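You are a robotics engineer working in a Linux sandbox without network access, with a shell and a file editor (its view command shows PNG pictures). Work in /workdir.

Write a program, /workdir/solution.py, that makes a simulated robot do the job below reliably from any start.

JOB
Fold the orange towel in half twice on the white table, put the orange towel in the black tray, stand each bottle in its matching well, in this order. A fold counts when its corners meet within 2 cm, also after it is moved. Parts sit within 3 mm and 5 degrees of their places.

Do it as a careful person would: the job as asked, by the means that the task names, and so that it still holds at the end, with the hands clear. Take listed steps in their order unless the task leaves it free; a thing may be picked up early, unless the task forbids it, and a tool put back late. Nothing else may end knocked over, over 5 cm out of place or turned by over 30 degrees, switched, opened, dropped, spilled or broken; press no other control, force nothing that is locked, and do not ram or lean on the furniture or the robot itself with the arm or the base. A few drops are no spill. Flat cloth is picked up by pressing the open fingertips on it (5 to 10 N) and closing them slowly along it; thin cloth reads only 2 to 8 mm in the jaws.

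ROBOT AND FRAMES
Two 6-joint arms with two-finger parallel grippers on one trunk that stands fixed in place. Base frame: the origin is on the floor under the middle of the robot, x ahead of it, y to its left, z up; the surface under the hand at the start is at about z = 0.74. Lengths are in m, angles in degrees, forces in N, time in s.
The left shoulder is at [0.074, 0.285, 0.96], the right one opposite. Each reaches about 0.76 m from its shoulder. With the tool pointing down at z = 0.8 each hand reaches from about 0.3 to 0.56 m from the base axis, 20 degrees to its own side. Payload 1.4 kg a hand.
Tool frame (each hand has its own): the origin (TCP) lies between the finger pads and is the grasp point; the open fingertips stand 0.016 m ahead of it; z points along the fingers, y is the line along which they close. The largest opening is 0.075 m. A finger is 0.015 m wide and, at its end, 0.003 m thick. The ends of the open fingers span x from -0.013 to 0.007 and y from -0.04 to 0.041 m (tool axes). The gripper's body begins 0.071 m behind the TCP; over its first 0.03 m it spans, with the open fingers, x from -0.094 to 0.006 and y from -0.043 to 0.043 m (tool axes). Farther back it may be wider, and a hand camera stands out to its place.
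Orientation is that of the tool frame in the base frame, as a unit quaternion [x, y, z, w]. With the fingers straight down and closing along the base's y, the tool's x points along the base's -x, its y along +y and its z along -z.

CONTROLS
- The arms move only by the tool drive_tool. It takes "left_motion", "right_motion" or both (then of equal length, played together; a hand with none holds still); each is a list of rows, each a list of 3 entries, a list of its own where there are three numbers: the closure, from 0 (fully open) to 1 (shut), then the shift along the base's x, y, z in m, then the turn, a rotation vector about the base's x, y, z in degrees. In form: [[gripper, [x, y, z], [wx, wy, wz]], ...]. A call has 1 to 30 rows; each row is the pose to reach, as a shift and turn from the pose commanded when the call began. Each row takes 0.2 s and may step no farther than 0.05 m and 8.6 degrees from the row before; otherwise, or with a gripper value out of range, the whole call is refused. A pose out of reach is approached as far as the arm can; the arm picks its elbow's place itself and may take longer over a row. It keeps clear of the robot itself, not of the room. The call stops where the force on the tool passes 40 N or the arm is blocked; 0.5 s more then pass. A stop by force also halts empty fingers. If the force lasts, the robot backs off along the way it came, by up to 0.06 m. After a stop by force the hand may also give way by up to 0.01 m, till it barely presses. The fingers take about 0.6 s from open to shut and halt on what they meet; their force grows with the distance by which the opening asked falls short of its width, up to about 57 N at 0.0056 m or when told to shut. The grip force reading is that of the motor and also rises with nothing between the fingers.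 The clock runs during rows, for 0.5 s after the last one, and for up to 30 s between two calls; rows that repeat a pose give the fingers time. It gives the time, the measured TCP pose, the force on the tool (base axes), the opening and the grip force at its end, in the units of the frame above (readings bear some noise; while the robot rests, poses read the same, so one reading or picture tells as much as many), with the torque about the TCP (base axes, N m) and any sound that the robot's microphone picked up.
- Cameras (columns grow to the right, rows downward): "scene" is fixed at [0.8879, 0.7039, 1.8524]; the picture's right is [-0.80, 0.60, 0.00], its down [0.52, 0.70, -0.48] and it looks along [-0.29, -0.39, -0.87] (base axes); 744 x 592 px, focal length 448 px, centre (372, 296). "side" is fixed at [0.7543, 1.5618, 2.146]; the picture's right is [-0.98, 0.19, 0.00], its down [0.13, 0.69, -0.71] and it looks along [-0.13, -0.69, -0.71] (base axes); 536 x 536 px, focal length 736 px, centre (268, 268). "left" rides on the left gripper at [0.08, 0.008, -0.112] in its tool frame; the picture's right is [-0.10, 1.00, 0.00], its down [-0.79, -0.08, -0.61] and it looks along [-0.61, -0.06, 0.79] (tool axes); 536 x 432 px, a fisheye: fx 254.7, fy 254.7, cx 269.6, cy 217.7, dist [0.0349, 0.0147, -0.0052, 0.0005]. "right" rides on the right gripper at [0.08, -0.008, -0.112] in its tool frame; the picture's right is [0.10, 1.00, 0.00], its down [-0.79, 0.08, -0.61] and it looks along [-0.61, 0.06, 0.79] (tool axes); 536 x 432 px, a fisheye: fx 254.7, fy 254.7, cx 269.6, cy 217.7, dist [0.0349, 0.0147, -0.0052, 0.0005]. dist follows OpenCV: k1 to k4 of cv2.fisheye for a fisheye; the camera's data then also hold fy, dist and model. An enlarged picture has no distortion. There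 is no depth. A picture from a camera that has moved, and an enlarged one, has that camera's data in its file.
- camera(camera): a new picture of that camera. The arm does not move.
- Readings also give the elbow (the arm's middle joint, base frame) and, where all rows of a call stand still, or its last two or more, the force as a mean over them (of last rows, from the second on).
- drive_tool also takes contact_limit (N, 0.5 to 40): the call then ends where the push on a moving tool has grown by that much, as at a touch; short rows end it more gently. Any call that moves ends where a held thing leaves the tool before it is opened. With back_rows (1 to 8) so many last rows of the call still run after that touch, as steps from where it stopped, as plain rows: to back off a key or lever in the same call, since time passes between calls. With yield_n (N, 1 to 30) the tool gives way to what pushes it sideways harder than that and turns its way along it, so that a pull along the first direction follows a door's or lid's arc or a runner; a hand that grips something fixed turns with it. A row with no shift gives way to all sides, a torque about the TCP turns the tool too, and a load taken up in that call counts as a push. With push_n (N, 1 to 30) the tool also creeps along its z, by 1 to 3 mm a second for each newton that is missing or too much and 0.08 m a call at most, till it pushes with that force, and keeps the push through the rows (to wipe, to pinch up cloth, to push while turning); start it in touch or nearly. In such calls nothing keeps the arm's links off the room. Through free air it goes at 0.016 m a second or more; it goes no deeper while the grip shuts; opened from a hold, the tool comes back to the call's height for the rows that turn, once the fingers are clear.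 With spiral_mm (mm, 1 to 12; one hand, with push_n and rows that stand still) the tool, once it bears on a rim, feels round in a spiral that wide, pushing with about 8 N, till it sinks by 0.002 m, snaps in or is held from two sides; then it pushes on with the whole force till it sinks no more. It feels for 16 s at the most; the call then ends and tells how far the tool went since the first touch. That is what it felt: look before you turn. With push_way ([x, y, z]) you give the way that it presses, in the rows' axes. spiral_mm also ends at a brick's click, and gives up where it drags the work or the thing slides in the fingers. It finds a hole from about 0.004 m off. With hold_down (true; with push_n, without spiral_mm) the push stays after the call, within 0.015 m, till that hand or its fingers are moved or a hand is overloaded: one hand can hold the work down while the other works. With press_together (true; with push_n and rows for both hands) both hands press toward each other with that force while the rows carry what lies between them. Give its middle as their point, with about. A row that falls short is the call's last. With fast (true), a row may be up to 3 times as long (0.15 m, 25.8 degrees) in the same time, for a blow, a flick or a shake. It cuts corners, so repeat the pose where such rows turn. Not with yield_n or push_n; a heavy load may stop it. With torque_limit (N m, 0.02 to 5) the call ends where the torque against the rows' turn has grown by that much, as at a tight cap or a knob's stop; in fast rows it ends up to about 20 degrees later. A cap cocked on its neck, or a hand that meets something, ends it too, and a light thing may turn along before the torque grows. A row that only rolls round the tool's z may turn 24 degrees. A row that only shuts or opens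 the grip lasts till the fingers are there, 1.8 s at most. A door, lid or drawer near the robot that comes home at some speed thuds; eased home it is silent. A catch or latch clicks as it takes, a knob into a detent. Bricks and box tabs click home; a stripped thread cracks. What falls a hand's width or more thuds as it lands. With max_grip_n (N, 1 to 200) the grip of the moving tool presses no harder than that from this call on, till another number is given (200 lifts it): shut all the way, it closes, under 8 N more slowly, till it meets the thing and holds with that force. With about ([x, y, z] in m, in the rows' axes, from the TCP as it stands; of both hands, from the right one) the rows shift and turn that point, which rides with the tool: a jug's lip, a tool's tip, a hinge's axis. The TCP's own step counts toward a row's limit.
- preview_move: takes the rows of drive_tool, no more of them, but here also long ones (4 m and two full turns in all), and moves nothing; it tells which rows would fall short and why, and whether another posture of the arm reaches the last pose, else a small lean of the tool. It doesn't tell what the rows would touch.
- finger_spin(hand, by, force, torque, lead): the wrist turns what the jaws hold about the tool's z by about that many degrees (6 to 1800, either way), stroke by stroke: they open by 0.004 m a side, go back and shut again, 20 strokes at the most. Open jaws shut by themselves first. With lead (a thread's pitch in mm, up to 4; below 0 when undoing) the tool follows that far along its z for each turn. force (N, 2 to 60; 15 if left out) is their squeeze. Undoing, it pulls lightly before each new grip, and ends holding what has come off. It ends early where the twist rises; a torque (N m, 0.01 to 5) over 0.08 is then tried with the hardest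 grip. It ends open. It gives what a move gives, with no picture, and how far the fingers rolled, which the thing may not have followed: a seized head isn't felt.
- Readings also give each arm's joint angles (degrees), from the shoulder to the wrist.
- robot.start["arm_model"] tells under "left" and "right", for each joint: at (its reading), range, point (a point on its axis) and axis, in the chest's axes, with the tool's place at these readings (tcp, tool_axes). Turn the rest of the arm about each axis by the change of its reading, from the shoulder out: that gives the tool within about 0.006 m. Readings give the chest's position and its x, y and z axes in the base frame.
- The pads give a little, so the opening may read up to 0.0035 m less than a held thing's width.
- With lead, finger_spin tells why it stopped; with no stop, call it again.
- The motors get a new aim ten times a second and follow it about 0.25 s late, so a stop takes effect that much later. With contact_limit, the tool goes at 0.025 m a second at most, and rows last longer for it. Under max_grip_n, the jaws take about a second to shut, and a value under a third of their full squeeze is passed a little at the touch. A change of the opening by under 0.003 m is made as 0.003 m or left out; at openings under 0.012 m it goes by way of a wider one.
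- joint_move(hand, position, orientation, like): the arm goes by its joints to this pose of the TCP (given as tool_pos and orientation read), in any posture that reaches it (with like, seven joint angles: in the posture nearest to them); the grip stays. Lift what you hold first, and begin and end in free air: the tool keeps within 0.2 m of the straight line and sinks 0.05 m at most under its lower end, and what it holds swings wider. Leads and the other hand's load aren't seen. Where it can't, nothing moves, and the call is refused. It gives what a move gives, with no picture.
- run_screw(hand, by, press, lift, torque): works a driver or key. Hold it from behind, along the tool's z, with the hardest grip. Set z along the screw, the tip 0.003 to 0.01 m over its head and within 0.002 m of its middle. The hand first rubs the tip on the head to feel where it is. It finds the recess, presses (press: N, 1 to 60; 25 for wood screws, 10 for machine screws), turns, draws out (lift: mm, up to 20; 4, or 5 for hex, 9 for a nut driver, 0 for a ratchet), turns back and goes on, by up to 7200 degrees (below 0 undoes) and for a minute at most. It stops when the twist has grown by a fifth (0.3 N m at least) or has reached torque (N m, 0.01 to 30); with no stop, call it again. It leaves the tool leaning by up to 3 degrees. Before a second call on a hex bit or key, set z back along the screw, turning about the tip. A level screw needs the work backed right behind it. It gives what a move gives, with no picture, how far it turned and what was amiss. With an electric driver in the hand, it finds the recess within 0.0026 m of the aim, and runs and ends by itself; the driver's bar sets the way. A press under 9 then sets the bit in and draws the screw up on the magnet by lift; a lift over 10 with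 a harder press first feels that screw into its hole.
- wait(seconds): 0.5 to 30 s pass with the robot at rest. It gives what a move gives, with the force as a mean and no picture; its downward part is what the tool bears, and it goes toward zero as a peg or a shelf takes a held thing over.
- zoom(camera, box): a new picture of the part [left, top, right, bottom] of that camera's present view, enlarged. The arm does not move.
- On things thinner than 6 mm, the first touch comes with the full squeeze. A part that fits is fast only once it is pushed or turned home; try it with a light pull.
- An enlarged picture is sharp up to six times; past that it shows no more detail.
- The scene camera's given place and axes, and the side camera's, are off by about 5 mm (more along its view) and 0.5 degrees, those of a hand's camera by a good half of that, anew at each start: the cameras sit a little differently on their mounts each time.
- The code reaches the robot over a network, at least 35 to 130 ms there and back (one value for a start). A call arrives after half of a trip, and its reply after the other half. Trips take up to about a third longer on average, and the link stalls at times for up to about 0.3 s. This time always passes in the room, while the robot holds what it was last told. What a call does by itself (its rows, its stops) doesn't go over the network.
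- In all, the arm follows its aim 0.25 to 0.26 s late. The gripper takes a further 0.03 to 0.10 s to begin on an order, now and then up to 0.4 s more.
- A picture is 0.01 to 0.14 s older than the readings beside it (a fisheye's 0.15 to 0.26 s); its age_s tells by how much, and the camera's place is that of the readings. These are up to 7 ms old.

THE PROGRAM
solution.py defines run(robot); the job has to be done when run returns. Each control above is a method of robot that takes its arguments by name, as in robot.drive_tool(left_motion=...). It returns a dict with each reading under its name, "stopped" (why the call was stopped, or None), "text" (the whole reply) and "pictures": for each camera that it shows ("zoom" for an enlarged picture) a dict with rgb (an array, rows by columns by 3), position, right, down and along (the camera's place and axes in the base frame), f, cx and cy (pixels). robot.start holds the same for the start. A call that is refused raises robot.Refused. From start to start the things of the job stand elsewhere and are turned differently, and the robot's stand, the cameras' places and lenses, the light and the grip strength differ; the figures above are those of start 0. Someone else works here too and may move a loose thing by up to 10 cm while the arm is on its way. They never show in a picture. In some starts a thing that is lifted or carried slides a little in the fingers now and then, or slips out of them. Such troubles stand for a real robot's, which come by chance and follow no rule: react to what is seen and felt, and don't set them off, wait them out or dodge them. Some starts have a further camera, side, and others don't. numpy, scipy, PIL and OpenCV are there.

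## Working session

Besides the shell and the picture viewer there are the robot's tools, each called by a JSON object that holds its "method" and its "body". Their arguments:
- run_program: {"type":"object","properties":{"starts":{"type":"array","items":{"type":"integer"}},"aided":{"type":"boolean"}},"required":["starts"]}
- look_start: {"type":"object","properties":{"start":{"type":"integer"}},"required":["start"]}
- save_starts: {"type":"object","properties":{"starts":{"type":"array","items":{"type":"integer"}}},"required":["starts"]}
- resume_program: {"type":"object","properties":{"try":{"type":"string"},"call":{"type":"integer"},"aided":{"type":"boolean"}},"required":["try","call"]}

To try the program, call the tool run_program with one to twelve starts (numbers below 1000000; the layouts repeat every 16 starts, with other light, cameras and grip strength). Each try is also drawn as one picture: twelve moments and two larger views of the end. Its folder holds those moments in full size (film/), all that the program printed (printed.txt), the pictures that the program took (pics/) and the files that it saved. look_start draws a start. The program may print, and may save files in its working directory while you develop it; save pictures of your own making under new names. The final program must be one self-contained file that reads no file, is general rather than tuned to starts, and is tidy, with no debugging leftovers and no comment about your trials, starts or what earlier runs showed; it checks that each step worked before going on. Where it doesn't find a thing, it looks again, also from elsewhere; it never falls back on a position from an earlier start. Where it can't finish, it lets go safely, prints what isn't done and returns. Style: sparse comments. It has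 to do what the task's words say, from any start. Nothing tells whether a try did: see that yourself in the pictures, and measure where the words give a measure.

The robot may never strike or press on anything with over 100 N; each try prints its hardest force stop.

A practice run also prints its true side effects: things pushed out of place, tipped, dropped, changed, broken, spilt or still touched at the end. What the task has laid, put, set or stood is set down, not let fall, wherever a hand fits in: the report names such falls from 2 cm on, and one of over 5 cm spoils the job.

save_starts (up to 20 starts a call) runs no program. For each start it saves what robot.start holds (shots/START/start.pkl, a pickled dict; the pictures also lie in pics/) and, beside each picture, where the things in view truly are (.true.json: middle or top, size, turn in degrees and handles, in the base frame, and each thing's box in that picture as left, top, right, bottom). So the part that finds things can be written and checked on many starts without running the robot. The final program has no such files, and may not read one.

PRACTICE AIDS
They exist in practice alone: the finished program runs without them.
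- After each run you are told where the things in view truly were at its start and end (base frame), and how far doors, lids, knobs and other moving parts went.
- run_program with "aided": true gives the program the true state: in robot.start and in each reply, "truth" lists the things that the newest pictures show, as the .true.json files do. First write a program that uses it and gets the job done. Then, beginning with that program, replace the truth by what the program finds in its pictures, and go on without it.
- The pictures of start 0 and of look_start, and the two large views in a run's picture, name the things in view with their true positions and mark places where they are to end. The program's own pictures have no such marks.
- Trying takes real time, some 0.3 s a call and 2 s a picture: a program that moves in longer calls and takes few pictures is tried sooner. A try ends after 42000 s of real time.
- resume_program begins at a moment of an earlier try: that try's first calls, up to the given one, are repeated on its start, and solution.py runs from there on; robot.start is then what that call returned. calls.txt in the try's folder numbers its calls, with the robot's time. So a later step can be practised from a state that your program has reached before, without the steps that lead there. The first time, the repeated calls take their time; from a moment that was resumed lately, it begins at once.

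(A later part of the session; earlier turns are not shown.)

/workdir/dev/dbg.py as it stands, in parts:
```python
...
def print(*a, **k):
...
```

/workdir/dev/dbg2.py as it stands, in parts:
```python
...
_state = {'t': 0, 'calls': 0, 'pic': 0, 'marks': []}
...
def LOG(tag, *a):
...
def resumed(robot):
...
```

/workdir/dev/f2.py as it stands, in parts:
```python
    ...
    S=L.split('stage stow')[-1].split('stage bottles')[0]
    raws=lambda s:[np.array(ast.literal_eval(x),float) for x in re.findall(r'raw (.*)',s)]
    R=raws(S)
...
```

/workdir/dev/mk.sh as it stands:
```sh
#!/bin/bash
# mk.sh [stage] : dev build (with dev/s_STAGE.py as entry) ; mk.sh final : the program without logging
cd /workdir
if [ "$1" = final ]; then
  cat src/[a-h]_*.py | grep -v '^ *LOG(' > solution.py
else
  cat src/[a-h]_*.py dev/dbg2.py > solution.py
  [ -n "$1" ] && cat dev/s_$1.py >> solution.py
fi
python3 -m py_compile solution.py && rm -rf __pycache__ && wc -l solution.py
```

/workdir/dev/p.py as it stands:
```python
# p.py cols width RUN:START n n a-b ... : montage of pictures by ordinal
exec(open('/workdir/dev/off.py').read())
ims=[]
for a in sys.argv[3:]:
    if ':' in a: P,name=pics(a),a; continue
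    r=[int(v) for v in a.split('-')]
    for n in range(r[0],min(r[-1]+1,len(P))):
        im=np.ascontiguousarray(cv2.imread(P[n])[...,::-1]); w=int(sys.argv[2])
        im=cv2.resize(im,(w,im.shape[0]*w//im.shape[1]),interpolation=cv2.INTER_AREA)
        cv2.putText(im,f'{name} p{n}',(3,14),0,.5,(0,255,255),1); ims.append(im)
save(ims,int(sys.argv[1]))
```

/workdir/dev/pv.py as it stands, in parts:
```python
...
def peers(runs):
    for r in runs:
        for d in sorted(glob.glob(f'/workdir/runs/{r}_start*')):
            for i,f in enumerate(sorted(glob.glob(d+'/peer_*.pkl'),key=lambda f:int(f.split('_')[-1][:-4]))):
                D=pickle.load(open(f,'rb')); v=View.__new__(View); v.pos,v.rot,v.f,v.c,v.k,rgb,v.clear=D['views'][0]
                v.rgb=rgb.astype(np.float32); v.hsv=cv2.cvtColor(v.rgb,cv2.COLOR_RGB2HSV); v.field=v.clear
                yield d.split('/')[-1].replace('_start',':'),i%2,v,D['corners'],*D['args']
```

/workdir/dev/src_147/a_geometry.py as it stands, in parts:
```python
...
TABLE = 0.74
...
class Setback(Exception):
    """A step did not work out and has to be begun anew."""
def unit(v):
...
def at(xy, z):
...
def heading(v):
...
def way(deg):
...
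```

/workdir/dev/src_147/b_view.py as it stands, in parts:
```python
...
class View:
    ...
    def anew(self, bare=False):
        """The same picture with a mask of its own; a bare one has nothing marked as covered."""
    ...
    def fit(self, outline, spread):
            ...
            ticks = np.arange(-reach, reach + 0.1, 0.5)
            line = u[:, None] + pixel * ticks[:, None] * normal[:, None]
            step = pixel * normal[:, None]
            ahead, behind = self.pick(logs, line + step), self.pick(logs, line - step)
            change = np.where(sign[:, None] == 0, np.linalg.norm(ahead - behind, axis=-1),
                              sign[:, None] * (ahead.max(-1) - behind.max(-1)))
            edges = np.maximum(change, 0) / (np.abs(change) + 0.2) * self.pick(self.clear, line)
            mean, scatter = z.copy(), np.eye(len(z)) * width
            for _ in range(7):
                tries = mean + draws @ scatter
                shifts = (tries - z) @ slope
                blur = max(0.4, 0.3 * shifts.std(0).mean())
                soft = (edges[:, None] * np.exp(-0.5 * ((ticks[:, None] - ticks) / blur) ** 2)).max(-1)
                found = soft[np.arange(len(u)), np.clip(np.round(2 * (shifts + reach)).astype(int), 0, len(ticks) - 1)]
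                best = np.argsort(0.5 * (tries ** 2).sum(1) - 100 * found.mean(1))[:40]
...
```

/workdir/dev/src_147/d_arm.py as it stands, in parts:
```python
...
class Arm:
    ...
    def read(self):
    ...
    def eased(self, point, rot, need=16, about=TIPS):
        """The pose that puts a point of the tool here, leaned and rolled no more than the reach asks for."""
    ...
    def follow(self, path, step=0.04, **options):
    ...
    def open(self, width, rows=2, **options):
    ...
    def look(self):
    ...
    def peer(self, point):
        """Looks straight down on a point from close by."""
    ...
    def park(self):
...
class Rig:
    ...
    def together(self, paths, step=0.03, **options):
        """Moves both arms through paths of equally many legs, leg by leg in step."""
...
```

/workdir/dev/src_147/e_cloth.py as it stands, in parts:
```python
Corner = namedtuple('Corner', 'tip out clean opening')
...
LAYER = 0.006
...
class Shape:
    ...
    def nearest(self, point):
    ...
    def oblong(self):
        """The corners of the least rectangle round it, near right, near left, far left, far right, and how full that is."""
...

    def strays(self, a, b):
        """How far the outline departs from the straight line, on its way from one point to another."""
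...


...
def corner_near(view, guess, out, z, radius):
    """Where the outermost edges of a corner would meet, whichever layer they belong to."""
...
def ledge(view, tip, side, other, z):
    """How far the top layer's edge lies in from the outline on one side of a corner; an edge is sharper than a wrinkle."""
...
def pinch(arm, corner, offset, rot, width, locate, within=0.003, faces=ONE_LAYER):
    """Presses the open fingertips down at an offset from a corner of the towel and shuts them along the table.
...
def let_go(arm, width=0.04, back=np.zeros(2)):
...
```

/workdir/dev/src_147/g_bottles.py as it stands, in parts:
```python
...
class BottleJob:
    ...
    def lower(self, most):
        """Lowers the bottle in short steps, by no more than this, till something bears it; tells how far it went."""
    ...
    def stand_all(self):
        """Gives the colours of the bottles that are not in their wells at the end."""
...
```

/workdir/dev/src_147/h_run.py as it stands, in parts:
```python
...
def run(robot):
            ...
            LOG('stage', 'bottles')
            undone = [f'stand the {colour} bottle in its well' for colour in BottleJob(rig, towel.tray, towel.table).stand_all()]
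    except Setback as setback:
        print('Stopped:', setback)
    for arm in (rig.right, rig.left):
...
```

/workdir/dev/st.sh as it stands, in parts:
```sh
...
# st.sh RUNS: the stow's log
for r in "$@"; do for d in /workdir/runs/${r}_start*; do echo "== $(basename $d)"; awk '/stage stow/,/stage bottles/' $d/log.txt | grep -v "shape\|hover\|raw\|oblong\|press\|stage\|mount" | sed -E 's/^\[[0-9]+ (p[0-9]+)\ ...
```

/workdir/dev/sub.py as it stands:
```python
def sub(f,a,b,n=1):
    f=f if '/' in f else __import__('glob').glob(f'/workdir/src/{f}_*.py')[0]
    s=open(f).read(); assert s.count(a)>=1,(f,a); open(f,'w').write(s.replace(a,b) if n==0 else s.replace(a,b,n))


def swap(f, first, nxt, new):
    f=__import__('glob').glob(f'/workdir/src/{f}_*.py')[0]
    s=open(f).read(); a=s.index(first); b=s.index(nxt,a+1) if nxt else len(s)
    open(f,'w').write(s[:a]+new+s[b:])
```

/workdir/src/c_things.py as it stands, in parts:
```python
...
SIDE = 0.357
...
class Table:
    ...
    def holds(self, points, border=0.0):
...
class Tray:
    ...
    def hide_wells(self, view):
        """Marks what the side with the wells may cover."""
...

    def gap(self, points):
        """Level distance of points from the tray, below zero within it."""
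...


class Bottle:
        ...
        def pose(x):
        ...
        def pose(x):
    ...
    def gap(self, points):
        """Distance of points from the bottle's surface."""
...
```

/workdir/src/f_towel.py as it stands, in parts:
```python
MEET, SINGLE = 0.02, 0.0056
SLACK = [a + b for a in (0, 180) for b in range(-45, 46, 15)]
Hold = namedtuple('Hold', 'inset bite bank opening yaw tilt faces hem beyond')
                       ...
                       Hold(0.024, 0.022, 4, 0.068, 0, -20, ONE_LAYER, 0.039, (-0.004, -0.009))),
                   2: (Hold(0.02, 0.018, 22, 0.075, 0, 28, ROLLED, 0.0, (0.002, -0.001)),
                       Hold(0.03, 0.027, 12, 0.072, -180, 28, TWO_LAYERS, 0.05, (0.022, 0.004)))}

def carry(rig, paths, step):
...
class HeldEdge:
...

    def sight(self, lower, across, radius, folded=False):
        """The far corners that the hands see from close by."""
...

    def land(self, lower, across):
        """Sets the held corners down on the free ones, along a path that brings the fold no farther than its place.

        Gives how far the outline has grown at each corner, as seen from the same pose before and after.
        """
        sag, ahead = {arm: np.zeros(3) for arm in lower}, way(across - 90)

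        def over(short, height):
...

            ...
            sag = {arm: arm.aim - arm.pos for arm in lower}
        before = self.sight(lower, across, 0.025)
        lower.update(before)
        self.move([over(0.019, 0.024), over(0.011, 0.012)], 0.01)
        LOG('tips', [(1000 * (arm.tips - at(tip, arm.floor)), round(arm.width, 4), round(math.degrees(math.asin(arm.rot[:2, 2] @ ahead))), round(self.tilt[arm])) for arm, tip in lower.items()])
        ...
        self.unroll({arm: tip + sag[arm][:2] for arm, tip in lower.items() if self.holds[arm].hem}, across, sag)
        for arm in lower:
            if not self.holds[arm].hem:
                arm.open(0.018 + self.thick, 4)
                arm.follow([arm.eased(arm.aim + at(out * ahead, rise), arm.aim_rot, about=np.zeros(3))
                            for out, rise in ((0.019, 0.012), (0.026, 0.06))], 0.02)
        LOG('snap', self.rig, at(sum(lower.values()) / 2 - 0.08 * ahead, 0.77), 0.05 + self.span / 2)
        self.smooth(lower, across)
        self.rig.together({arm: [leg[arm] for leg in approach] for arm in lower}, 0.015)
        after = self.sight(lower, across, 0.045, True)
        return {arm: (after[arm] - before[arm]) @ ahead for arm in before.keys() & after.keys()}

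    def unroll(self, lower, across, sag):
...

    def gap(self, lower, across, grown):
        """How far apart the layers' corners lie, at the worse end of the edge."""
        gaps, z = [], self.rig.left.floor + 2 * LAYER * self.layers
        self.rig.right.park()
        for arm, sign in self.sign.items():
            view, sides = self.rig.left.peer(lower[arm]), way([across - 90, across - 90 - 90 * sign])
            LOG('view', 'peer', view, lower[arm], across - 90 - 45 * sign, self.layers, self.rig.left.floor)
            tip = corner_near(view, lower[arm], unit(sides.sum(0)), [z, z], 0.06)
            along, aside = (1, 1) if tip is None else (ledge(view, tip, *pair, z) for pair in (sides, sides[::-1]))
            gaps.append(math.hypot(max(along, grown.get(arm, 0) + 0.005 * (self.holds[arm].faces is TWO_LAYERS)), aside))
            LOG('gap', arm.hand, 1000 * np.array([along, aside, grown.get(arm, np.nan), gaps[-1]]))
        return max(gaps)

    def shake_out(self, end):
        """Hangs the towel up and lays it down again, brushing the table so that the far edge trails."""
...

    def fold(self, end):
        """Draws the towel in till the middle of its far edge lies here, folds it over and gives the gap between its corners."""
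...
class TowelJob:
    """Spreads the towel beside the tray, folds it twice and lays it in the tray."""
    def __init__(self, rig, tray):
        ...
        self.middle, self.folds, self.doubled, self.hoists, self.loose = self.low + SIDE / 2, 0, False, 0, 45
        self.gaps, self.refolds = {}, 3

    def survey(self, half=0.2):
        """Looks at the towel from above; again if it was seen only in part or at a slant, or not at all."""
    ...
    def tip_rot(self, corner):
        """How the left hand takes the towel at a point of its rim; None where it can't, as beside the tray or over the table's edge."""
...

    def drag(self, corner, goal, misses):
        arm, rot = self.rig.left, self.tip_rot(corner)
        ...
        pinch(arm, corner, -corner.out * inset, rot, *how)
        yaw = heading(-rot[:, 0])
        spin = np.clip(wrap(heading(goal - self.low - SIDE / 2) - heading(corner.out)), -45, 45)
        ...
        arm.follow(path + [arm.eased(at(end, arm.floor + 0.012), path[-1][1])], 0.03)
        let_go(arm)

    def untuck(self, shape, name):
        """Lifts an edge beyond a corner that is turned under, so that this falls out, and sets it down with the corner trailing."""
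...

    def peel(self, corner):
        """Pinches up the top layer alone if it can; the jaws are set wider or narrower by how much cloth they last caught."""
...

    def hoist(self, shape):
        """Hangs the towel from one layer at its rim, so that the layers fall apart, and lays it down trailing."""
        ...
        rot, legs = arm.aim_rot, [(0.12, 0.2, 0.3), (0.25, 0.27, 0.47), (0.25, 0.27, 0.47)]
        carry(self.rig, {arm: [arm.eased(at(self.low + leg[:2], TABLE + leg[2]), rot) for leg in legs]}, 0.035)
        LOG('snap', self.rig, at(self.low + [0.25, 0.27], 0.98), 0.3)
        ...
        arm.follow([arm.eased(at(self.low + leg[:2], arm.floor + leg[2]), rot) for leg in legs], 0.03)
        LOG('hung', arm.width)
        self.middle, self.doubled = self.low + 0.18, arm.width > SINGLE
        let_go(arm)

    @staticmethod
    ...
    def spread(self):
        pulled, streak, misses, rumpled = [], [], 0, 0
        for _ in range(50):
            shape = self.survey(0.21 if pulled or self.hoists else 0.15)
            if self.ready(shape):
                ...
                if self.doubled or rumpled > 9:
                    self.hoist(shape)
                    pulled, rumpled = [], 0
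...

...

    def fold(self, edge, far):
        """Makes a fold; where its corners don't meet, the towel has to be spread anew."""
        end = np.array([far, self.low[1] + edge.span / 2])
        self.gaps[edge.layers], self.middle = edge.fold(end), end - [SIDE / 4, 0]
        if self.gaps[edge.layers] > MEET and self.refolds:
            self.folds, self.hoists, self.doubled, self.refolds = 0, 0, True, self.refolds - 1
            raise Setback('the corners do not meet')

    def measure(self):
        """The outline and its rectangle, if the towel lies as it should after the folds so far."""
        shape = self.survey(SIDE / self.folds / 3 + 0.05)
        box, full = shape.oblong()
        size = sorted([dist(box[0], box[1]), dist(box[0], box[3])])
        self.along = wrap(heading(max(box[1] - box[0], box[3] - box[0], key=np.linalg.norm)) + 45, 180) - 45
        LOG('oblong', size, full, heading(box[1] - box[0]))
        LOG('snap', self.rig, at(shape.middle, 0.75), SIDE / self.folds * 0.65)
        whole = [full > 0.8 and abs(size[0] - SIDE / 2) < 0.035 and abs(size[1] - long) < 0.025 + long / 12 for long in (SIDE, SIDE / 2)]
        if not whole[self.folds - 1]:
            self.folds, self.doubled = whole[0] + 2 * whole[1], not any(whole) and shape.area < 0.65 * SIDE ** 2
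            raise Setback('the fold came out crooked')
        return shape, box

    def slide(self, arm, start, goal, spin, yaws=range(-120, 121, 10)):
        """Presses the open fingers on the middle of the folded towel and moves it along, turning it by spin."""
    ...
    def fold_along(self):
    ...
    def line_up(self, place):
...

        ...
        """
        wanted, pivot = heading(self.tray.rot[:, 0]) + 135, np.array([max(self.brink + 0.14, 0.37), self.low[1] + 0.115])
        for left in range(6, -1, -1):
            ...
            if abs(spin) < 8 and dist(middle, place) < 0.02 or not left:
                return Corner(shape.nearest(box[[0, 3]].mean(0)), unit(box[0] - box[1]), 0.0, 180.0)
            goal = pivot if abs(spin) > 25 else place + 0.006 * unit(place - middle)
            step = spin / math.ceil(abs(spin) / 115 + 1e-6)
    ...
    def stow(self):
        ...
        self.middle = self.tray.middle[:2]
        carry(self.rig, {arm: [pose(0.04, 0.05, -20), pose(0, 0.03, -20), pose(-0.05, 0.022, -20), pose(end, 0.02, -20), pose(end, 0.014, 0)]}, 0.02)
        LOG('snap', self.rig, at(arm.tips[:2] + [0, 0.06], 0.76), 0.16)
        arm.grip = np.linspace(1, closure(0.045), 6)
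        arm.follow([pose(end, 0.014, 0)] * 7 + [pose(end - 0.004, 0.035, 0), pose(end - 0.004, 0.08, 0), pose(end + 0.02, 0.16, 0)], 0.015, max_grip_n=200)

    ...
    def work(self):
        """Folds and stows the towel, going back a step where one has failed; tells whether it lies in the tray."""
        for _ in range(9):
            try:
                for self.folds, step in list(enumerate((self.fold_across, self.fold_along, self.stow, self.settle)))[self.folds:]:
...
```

View /tmp/m.png

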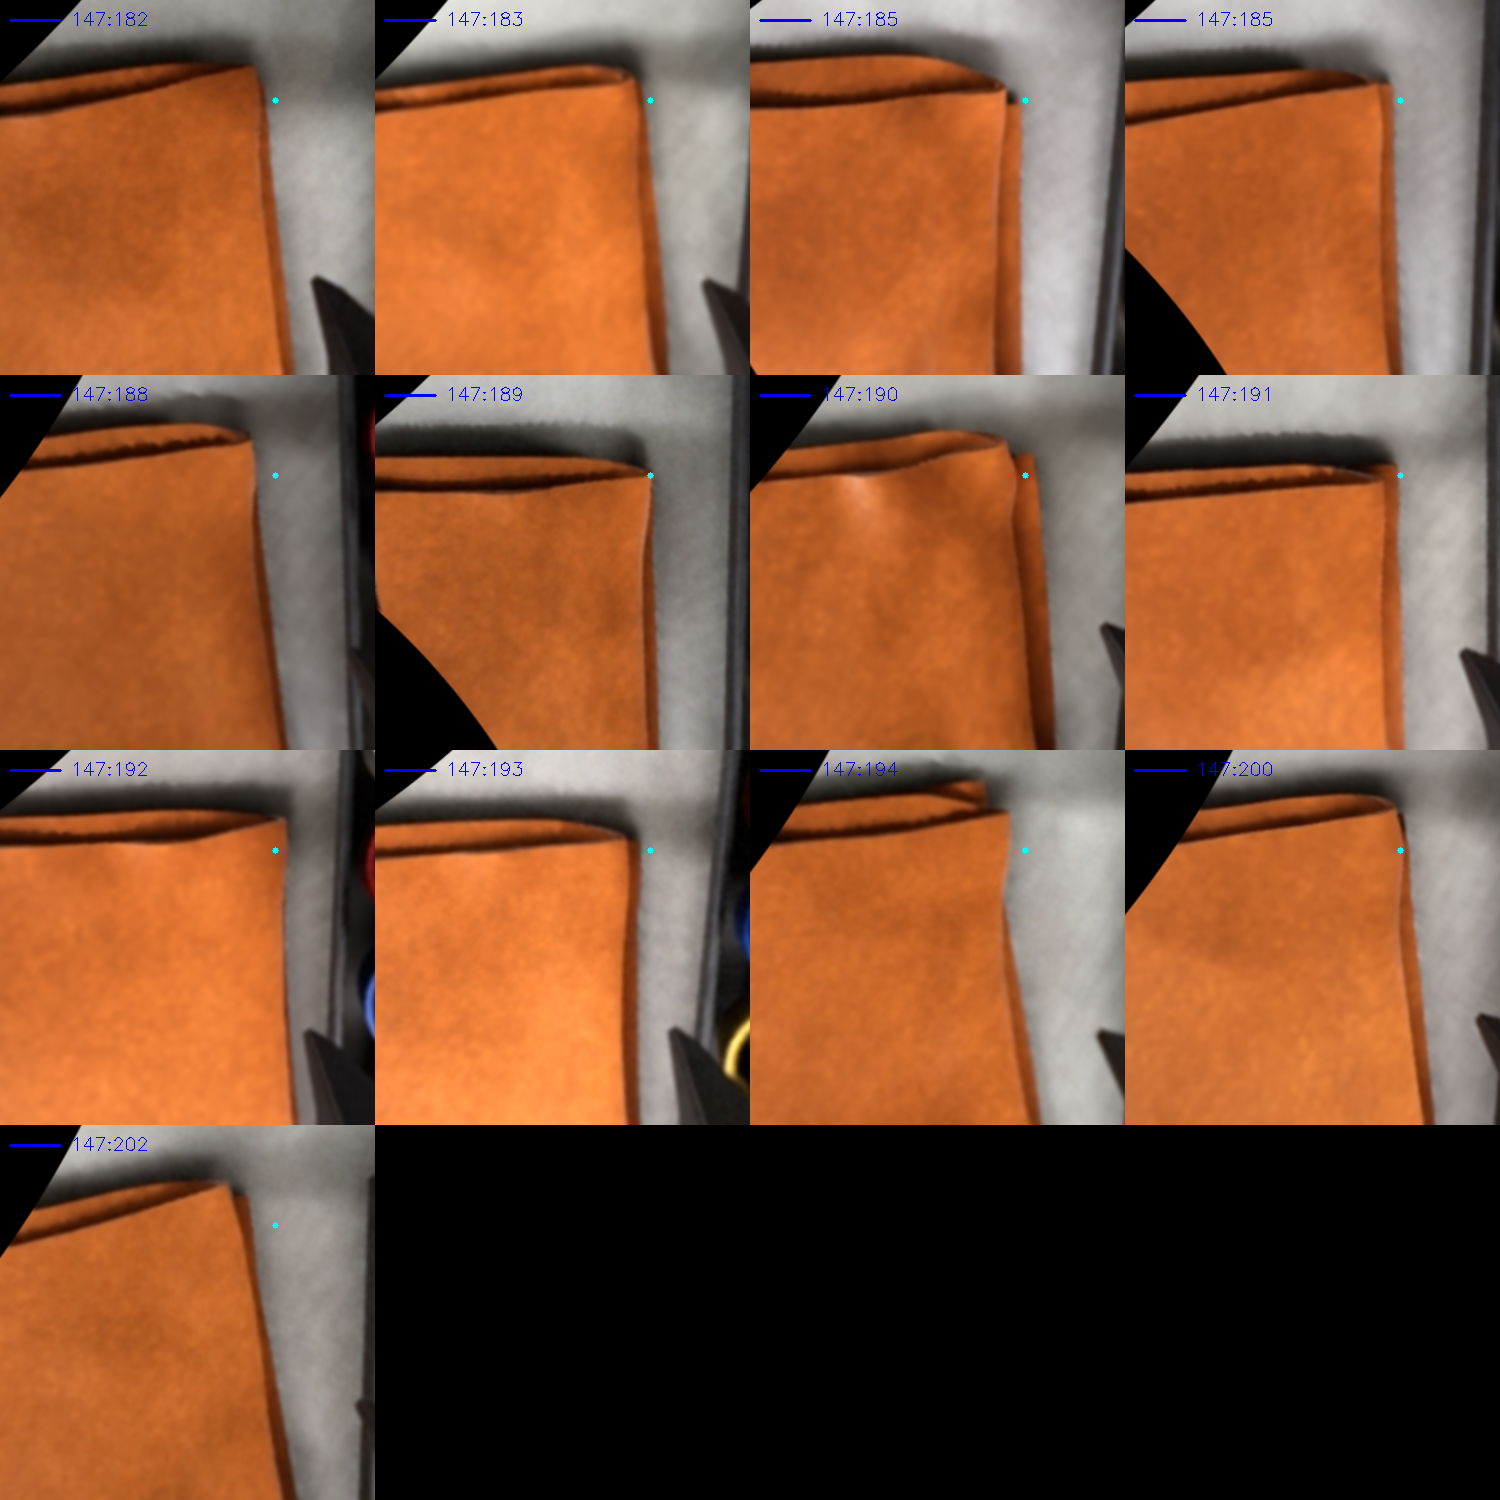

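```bash
cd /workdir && python3 - <<'E'
exec(open('dev/sub.py').read())
sub('f',"ROLLED, 0.0, (0.002, -0.001))","ROLLED, 0.0, (0.003, -0.002))")
sub('f',"0.05, (0.022, 0.004))","0.05, (0.0245, 0.004))")
sub('f','MEET, SINGLE = 0.02, 0.0056\n','MEET = 0.023\n')
swap('f','    def sight(self','    def land','''    def sight(self, arm, guess, across, radius, layers_on_top=0):
        """The far corner as this hand sees it from close by, or None."""
        view = self.tray.hide_wells(arm.look()) if arm is self.rig.right else arm.look()
        faces = arm.floor + self.holds[arm].faces + [0, LAYER * layers_on_top]
        return corner_near(view, guess, way(across - 90 - 45 * self.sign[arm]), faces, radius)

''')
sub('f','Gives how far the outline has grown at each corner,','Gives how far the outline has grown at the left corner,')
sub('f','''        before = self.sight(lower, across, 0.025)
        lower.update(before)
''','''        for arm in lower:
            seen = self.sight(arm, lower[arm], across, 0.025)
            LOG('lower', arm.hand, None if seen is None else 1000 * (seen - lower[arm]), 1000 * (arm.aim - arm.pos))
            lower[arm] = lower[arm] if seen is None else seen
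''')
sub('f','''        self.rig.together({arm: [leg[arm] for leg in approach] for arm in lower}, 0.015)
        after = self.sight(lower, across, 0.045, True)
        return {arm: (after[arm] - before[arm]) @ ahead for arm in before.keys() & after.keys()}
''','''        self.rig.right.park()
        left.follow([leg[left] for leg in approach], 0.015)
        seen = self.sight(left, lower[left], across, 0.06, self.layers)
        return 0.0 if seen is None else (seen - lower[left]) @ ahead
''')
sub('f',"        sag, ahead = {arm: np.zeros(3) for arm in lower}, way(across - 90)\n","        left, sag, ahead = self.rig.left, {arm: np.zeros(3) for arm in lower}, way(across - 90)\n")
swap('f','    def gap(self','    def shake_out','''    def gap(self, lower, across, grown):
        """How far apart the layers' corners lie, at the worse end of the edge."""
        left, gaps = self.rig.left, [grown]
        z = left.floor + 2 * LAYER * self.layers
        for arm, sign in self.sign.items():
            view, sides = left.peer(lower[arm]), way([across - 90, across - 90 - 90 * sign])
            LOG('view', 'peer', view, lower[arm], across - 90 - 45 * sign, self.layers, left.floor)
            tip = corner_near(view, lower[arm], unit(sides.sum(0)), [z, z], 0.07)
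            if tip is not None:
                gaps.append(math.hypot(*(ledge(view, tip, *pair, z) for pair in (sides, sides[::-1]))))
        LOG('gap', 1000 * np.array(gaps))
        return max(gaps)

''')
swap('f','    def drag(self','        yaw = heading(-rot[:, 0])','''    def grab(self, corner, misses):
        """Pinches a corner with the left hand, farther in if it is ragged or was missed; gives the hand's turn and how far in."""
        rot = self.tip_rot(corner)
        inset, *how = (0.015, 0.06, tip_near, 0.007) if corner.clean > 0.6 and not misses else (0.03 + 0.01 * min(misses, 3), 0.07, None, 1)
        pinch(self.rig.left, corner, -corner.out * inset, rot, *how)
        return rot, inset

    def drag(self, corner, goal, misses):
        arm, (rot, inset) = self.rig.left, self.grab(corner, misses)
''')
swap('f','    def peel(self','        carry(self.rig, {arm: [arm.eased(at(self.low + leg','''    def hoist(self, shape, misses):
        """Hangs the towel from a corner, so that its layers fall apart, and lays it down trailing."""
        corners = [shape.corner(out) for out in np.roll((45, 315, 135, 225), -self.hoists)]
        corners = [corner for corner in corners if self.tip_rot(corner) is not None] + [Corner(shape.middle, way(0), 0.0, 180.0)]
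        corner = max(corners, key=lambda corner: corner.clean > 0.6)
        LOG('pull', (0.0, 'hoist', corner, self.low))
        arm, rot, legs = self.rig.left, self.grab(corner, misses)[0], [(0.12, 0.2, 0.3), (0.25, 0.27, 0.47), (0.25, 0.27, 0.47)]
        self.hoists += 1
''')
sub('f',"""        LOG('hung', arm.width)
        self.middle, self.doubled = self.low + 0.18, arm.width > SINGLE
        let_go(arm)
""","""        let_go(arm)
        self.middle, self.doubled = self.low + 0.18, False
""")
sub('f','self.hoist(shape)','self.hoist(shape, misses)')
swap('f','    def fold(self, edge','    def measure','''    def fold(self, edge, far):
        """Makes a fold, and undoes it for another try where its corners don't meet."""
        end = np.array([far, self.low[1] + edge.span / 2])
        self.gap, self.middle = edge.fold(end), end - [SIDE / 4, 0]
        if self.gap > MEET + 0.005 * (edge.layers == 1) and self.refolds:
            self.refolds, self.doubled = self.refolds - 1, edge.layers == 1
            if edge.layers == 2:
                self.reopen()
            raise Setback('the corners do not meet')

    def reopen(self):
        """Turns the folded towel, pinches up its upper half and lays that out to the left."""
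        arm = self.rig.left
        self.slide(arm, self.survey(0.17).middle, lambda t: self.pivot, -99)
        edge = self.survey(0.17).right_edge()
        rot = self.tip_rot(edge)
        grip = pinch(arm, edge, -0.025 * edge.out, rot, 0.048, None, 1)[1]
        carry(self.rig, {arm: [arm.eased(at(grip + 0.16 * (x - 1) * edge.out, TABLE + 0.02 + 0.14 * z), rot)
                               for x, z in way(np.arange(30, 181, 30))]}, 0.02)
        let_go(arm)
        self.middle = grip - 0.16 * edge.out

''')
sub('f',"        self.gaps, self.refolds = {}, 3\n","        self.pivot, self.gap, self.refolds, self.pulls = np.array([max(self.brink + 0.14, 0.37), self.low[1] + 0.115]), 0.0, 2, 130\n")
sub('f',"wanted, pivot = heading(self.tray.rot[:, 0]) + 135, np.array([max(self.brink + 0.14, 0.37), self.low[1] + 0.115])","wanted = heading(self.tray.rot[:, 0]) + 135")
sub('f',"goal = pivot if","goal = self.pivot if")
sub('f',"return Corner(shape.nearest(box[[0, 3]].mean(0)), unit(box[0] - box[1]), 0.0, 180.0)","return shape.right_edge()")
sub('e','    def strays(self','''    def right_edge(self):
        box = self.oblong()[0]
        return Corner(self.nearest(box[[0, 3]].mean(0)), unit(box[0] - box[1]), 0.0, 180.0)

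    def strays(self''')
sub('f','''        for _ in range(50):
            shape = self.survey(0.21''','''        while self.pulls:
            self.pulls -= 1
            shape = self.survey(0.21''')
E
cat > dev/s_pl.py <<'E'


def stage(robot):
    rig, tray = resumed(robot)
    _state['most'] = 330
    job, arm = TowelJob(rig, tray), rig.left
    job.middle = np.array([max(job.brink + 0.15, 0.41) - SIDE / 4, job.low[1] + 0.09])
    job.folds, job.refolds = 1, 0
    job.reopen()
    job.fold_along()
E
bash dev/mk.sh pl
```

```text
2213 solution.py
```

{"method": "resume_program", "body": {"try": "147_start190", "call": 238, "aided": true}}

```text
start 190: the program ran to its end; ended at 526 s after 110 calls; force stops 0; side effects: pk towel is still touched; picture: runs/150_start190/film.png
truly, at the start (base frame, m): orange towel middle [0.505, 0.301, 0.761], its own corners [[0.462, 0.36, 0.743], [0.394, 0.252, 0.743], [0.676, 0.253, 0.745], [0.519, 0.42, 0.744]], 30% lying open; white table top [0.65, 0.115, 0.74], turned -90.0 degrees; black tray top [0.47, -0.108, 0.744], turned -90.0 degrees; glaze bottle middle [0.437, -0.388, 0.795], turned -154.0 degrees; polish bottle middle [0.514, -0.387, 0.795], turned -126.0 degrees; sealant bottle middle [0.534, -0.306, 0.79], turned -42.0 degrees; compound bottle middle [0.339, -0.334, 0.79], turned 60.0 degrees; wax bottle middle [0.788, -0.207, 0.785], turned 98.0 degrees; black tray middle [0.47, -0.075, 0.755], turned -90.0 degrees
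truly, at the end (base frame, m): orange towel middle [0.335, 0.159, 0.783], its own corners [[0.35, 0.208, 0.753], [0.339, 0.226, 0.747], [0.342, 0.218, 0.743], [0.337, 0.305, 0.803]], 21% lying open; white table top [0.65, 0.115, 0.74], turned -90.0 degrees; black tray top [0.47, -0.108, 0.744], turned -90.0 degrees; glaze bottle middle [0.437, -0.388, 0.795], turned -154.0 degrees; polish bottle middle [0.514, -0.387, 0.795], turned -126.0 degrees; sealant bottle middle [0.534, -0.306, 0.79], turned -42.0 degrees; compound bottle middle [0.339, -0.334, 0.79], turned 60.0 degrees; wax bottle middle [0.788, -0.207, 0.785], turned 98.0 degrees; black tray middle [0.47, -0.075, 0.755], turned -90.0 degrees
```

```bash
cd /workdir; d=$(ls -d runs/[0-9]* | sort -V | tail -1); echo $d; grep -v -E 'raw|hover|shut|mount|touch|shape' $d/log.txt | cut -c1-140 | head -60; python3 dev/p.py 6 280 $(basename $d | sed 's/_start/:/') $(grep '\] snap' $d/log.txt | sed -E 's/.* p([0-9]+)\].*/\1/')
```

```text
runs/150_start190
[8 p2] press [-0.1  1.4  8.8] (-1.4000 1.2000 8.1000)
[24 p5] held left 0.0051
[34 p7] oblong (0.1879 0.3284) 0.8731 93.6201
[35 p8] snap (547 245 747) (8 0 8) (506 459 756) (27 75 5)
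[37 p8] press [2.3 2.3 3.6] (1.2000 1.0000 4.1000)
[45 p10] oblong (0.1790 0.3563) 0.8395 95.0189
[46 p11] snap (342 291 749) (137 -22 6) (690 314 747) (0 8 8)
[46 p11] stage take2
[72 p16] held right 0.0053
[82 p18] held left 0.0000
[82 p18] setback the fingers did not catch the towel
[100 p21] held left 0.0026
[100 p21] insets (0.0186 0.0305) 0.1935 125.2841 (27.9422 28.3833)
[101 p22] snap (369 306 755) (95 -34 1) (685 305 747) (0 7 8)
[104 p23] snap (347 214 745) (-12 -3 118) (346 222 753) (-37 87 166)
[107 p24] lower right [0.4852 0.1249] (([0.4334 0.1026] 0.0000))
[109 p25] lower left [0.4852 0.3171] ()
[109 p25] crash Traceback (most recent call last):
  File "solution.py", line 2185, in run
    globals().get('stage', _run)(Proxy(robot))
    ~~~~~~~~~~~~~~~~~~~~~~~~~~~~^^^^^^^^^^^^^^
  File "solution.py", line 2213, in stage
    job.fold_along()
    ~~~~~~~~~~~~~~^^
  File "solution.py", line 1449, in fold_along
    return self.fold(edge, max(self.brink + 0.15, 0.41))
           ~~~~~~~~~^^^^^^^^^^^^^^^^^^^^^^^^^^^^^^^^^^^^
  File "solution.py", line 1389, in fold
    self.gap, self.middle = edge.fold(end), end - [SIDE / 4, 0]
                            ~~~~~~~~~^^^^^
  File "solution.py", line 1196, in fold
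    raise Setback('the towel did not lie down straight')
<run_path>.Setback: the towel did not lie down straight
```

View /tmp/m.png

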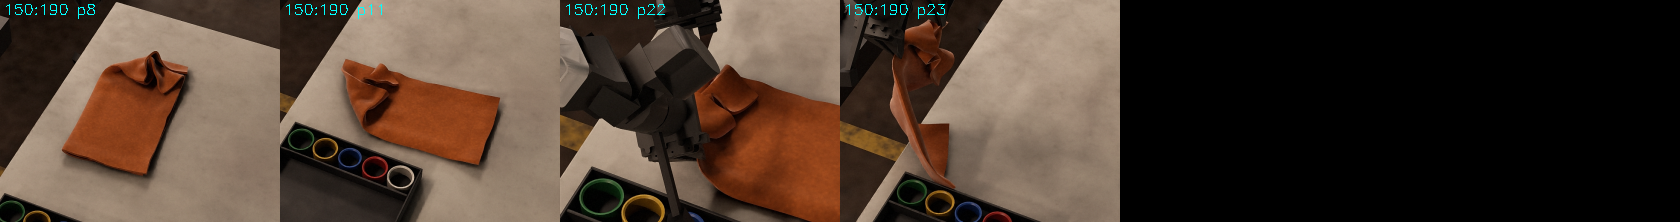

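```bash
cd /workdir && cat > dev/f5.py <<'E'
# f5.py RUNS: layer shifts in the stow
import sys,glob,re,ast,numpy as np
X=[]
for r in sys.argv[1:]:
  for d in sorted(glob.glob(f'/workdir/runs/{r}_start*')):
    L=open(d+'/log.txt').read()
    if 'stage bottles' not in L: continue
    S=L.split('stage stow')[-1].split('stage bottles')[0]
    R=[np.array(ast.literal_eval(x),float) for x in re.findall(r'raw (.*)',S)][-5:]
    o=np.argsort(R[0][:,2]); D=np.array([M[o][1:,:2]-M[o][0,:2] for M in R])
    sh=re.findall(r'shut right \[(.*?)\] \((.*?)\)',S)[-1]; t=re.findall(r'touch right floor (\S+) miss \[(.*?)\] \S+ \((.*?)\)',S)
    f=lambda s:' '.join(f'{float(v):3.0f}' for v in s.split())
    X.append(np.diff(D[...,1],axis=0))
    print(d[14:].replace('_start',':'),'y0',f(' '.join(map(str,D[0,:,1]))),'|',' |'.join(f(' '.join(map(str,v))) for v in X[-1]),'| z',f(' '.join(map(str,R[0][o][2:,2]-R[0][o][0,2]))),'| n',len(t),'fl',t[-1][0][3:5],'m',f(t[-1][1]),'sh',f(sh[0]),'bank',re.findall(r'bank (\S+)',S)[-1],'xy',f(' '.join(map(str,R[0][o][0,:2]))))
print(np.mean(X,0).round(1).tolist(),np.std(X,0).round(1).tolist())
E
python3 dev/f5.py 145 146 147
```

```text
145:160 y0   6   2  -6 |   0   0  -4 | -1   4   4 | -4  -4  -7 |  0   1   1 | z  11  17 | n 1 fl 46 m  -0  -3 sh   8  14  12 bank -16 xy 281 263
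145:161 y0  11  14  10 |   0   0  -3 | -4  -5  -1 | -2   0  -7 |  0   0   0 | z  10  27 | n 1 fl 44 m  -0  -2 sh   6  10  11 bank -15 xy 315 246
145:162 y0   1   5  -8 |   0   0  -2 |  0  -4  -2 | -1  -2  -1 | -1   0  -1 | z  11  21 | n 1 fl 50 m  -0  -2 sh   5  16  10 bank -7 xy 258 366
145:163 y0   4   5 -10 |   0   1   0 |  0   1   4 | -3  -1  -2 |  0   0   0 | z  14  19 | n 1 fl 49 m  -1   1 sh   9   9   9 bank -12 xy 338 258
145:164 y0   8   8  -3 |   0   0   1 |  0   2   3 | -2   1  -1 |  0  -1  -1 | z  12  21 | n 2 fl 49 m   1   1 sh   6   7   9 bank -14 xy 379 204
145:165 y0   8   6  -1 |  -1  -1   0 |  0   5   9 |  4   2  -3 | -1   0  -1 | z  11  20 | n 1 fl 41 m  -0  -1 sh   5   9   7 bank -19 xy 250 211
145:166 y0   7   9   2 |   0   0  -3 | -1   1   4 | -1   1  -5 |  0  -1  -1 | z  11  24 | n 1 fl 47 m  -2  -1 sh   8   8   9 bank -15 xy 322 255
145:167 y0   5   2  -6 |  -1  -1  -1 |  0   3   7 | -4  -3  -4 |  0   0  -1 | z   8  18 | n 1 fl 43 m  -1  -1 sh   7  12  13 bank -12 xy 290 308
145:168 y0 -22 -25 -27 |   0   1   1 | 11  11  13 | -8  -7 -14 |  1   0   2 | z   9  21 | n 1 fl 47 m  -1  -2 sh  11  15  15 bank -5 xy 334 373
145:169 y0   7   8  -3 |   0  -1  -2 |  0   1   3 | -6  -3  -4 |  1   0  -1 | z  12  23 | n 1 fl 50 m  -1  -0 sh   7   8   9 bank -15 xy 372 210
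145:170 y0   0   7  -5 |   1   0   0 |  1   0   5 | -3   2  -1 |  1   0   0 | z   8  18 | n 1 fl 48 m   0  -0 sh   9  15  13 bank -9 xy 252 365
145:171 y0   7   6  -1 |   0   0  -2 | -3  -1   3 |  1   3  -1 |  0  -1   0 | z   9  24 | n 1 fl 45 m  -1   1 sh  11  10  14 bank -6 xy 376 308
146:172 y0   1   6  -5 |   0   0  -4 |  0  -1   2 | -1  -1  -3 |  1   1   1 | z  11  21 | n 1 fl 49 m  -0   1 sh  12  11  13 bank -5 xy 394 297
146:173 y0  11  17   9 |  -1  -1  -7 | -2  -3   2 | -6  -6 -11 |  1   1   0 | z   9  27 | n 1 fl 46 m   0  -1 sh  10  10  12 bank -13 xy 377 194
146:174 y0   3  14   4 |  -1  -1  -6 |  1  -4   0 | -3   0  -7 |  1   0   1 | z  11  18 | n 1 fl 50 m  -0  -2 sh  11  13  12 bank -5 xy 387 298
146:175 y0   2   6  -3 |   0   0  -3 |  0   0   2 | -2  -3  -2 |  0   0  -1 | z   9  17 | n 1 fl 44 m  -0   1 sh   6   9  12 bank -13 xy 296 313
146:176 y0  31  12  21 |   0   0  -5 | -2  -4   2 |  2   5  -1 |  0   0   0 | z   4  25 | n 1 fl 44 m  -0   2 sh   6   6  10 bank -16 xy 278 239
146:177 y0  15  17  10 |   0  -1  -4 | -2   0  -3 | -2  -4  -7 |  0   0   0 | z  11  19 | n 1 fl 46 m  -1  -1 sh   7   7   9 bank -15 xy 324 250
146:178 y0   2  15   4 |  -1   0  -2 | -1  -6  -1 | -1   2   1 |  0   0   0 | z   8  19 | n 1 fl 49 m  -0  -0 sh   7  14  12 bank -9 xy 256 354
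146:179 y0   6   5  -7 |   0   0   0 |  2   3   5 | -2  -2  -1 |  0   1  -1 | z  12  21 | n 1 fl 49 m  -1  -2 sh   7  11   8 bank -12 xy 339 261
146:180 y0   9   3   0 |  -1  -2  -7 | -2   2   5 |  1   1  -7 |  0   0   0 | z  11  20 | n 1 fl 46 m  -1  -1 sh   8  11  13 bank -14 xy 377 204
146:181 y0   9  11   3 |   0   0   0 | -1   1   8 |  2   1  -6 |  0   0   0 | z  11  22 | n 1 fl 42 m   1   2 sh   6   8   8 bank -19 xy 249 208
146:184 y0   1   9  -7 |   0  -1  -3 |  1  -3   5 | -3  -2  -7 |  0  -1  -1 | z  10  22 | n 1 fl 46 m  -1  -0 sh   7  12  13 bank -5 xy 323 357
146:186 y0   9  11   1 |   0   0   0 |  0   0  -1 | -3  -3  -4 |  0   0   0 | z  10  16 | n 1 fl 46 m   0  -1 sh   7  14   9 bank -9 xy 242 366
147:182 y0   9  11  -1 |  -1  -1  -1 |  0   0   1 | -1  -3  -2 | -1  -1   0 | z  12  20 | n 1 fl 45 m  -2  -2 sh  10  11   8 bank -15 xy 328 254
147:183 y0   4   4  -6 |  -1  -1  -2 |  1   2   3 | -3  -2  -2 |  0   0  -2 | z  12  18 | n 1 fl 43 m  -0   0 sh   7  10  10 bank -13 xy 298 320
147:185 y0   5   8 -13 |  -1  -2  -2 | -3  -5   2 | -1  -2  -3 |  0  -1   0 | z  18  22 | n 1 fl 49 m  -2  -2 sh   8  12   8 bank -15 xy 366 207
147:188 y0  10  10   1 |   0   0  -4 | -2  -1   2 | -3  -1  -4 |  1   0   1 | z  10  17 | n 1 fl 49 m  -1  -2 sh  14  17  12 bank -5 xy 389 301
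147:189 y0   4   7  -4 |   0   0  -1 |  0   0   2 | -1   1  -1 |  1   0   1 | z  10  24 | n 1 fl 48 m  -2  -2 sh  10  11   8 bank -13 xy 377 209
147:190 y0   0   7  -8 |   0  -1  -5 |  2  -2   4 | -2  -1  -3 |  0  -1  -1 | z  16  21 | n 3 fl 49 m  -1  -2 sh   9  13  15 bank -5 xy 390 307
147:191 y0   2  -3 -11 |  -1   0  -5 |  1  -5  -3 | -2  -2  -4 |  0   0   0 | z   9  16 | n 1 fl 42 m  -2   0 sh   7   9  10 bank -13 xy 302 321
147:192 y0  14  15   5 |   0   0  -1 |  0   3   5 |  3   1  -2 |  0   0   0 | z  10  21 | n 1 fl 45 m   0  -2 sh   6  10   7 bank -15 xy 278 252
147:193 y0   7   3  -9 |  -1  -8 -15 |  0  -4   0 | -5  -7  -8 |  0   1   1 | z  14  17 | n 2 fl 46 m   1  -2 sh   6  11  12 bank -14 xy 317 260
147:200 y0   5  11  -4 |   1   0   0 |  1   0   3 | -5  -3  -8 |  0   0   1 | z   9  22 | n 1 fl 47 m  -1  -1 sh   8  11  12 bank -4 xy 331 359
147:202 y0   4   9  -4 |   0  -1  -1 |  0  -1   3 | -4  -1  -1 |  1   1   0 | z  10  21 | n 1 fl 46 m  -2   2 sh  11  14  14 bank -9 xy 255 362
[[-0.3, -0.6, -2.7], [-0.1, -0.3, 2.9], [-2.0, -1.2, -4.1], [0.2, -0.0, -0.1]] [[0.6, 1.4, 3.0], [2.3, 3.4, 3.3], [2.5, 2.7, 3.2], [0.6, 0.6, 0.8]]
```

```bash
cd /workdir && python3 - <<'E'
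exec(open('dev/sub.py').read())
swap('f','    def fold(self, edge','    def measure','''    def fold(self, edge, far):
        """Makes a fold; where its corners lie so far apart that one can be taken alone, the towel is spread anew."""
        end = np.array([far, self.low[1] + edge.span / 2])
        self.gap, self.middle = edge.fold(end), end - [SIDE / 4, 0]
        if self.gap > 0.034 and not self.refolded:
            self.folds, self.doubled, self.refolded = 0, True, True
            raise Setback('the corners do not meet')

''')
sub('f',"        self.pivot, self.gap, self.refolds, self.pulls = np.array([max(self.brink + 0.14, 0.37), self.low[1] + 0.115]), 0.0, 2, 130\n","        self.gap, self.refolded, self.pulls = 0.0, False, 130\n")
sub('f',"wanted = heading(self.tray.rot[:, 0]) + 135","wanted, pivot = heading(self.tray.rot[:, 0]) + 135, np.array([max(self.brink + 0.14, 0.37), self.low[1] + 0.115])")
sub('f',"goal = self.pivot if","goal = pivot if")
sub('f',"return shape.right_edge()","return Corner(shape.nearest(box[[0, 3]].mean(0)), unit(box[0] - box[1]), 0.0, 180.0)")
swap('e','    def right_edge','    def strays','')
sub('f','for _ in range(9):\n            try:','for _ in range(7):\n            try:')
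sub('f','MEET = 0.023\n','')
sub('f',"[pose(0.04, 0.05, -20), pose(0, 0.03, -20), pose(-0.05, 0.022, -20), pose(end, 0.02, -20), pose(end, 0.014, 0)]","[pose(0.04, 0.05, -27), pose(0, 0.03, -33), pose(-0.05, 0.022, -35), pose(end, 0.02, -35), pose(end, 0.014, -5)]")
sub('f',"arm.follow([pose(end, 0.014, 0)] * 7","arm.follow([pose(end, 0.014, -5)] * 7")
sub('h','''.stand_all()]
''','''.stand_all()]
            undone += ['make the corners of the towel meet'] * (towel.gap > 0.022)
''')
E
bash dev/mk.sh
```

```text
2185 solution.py
```

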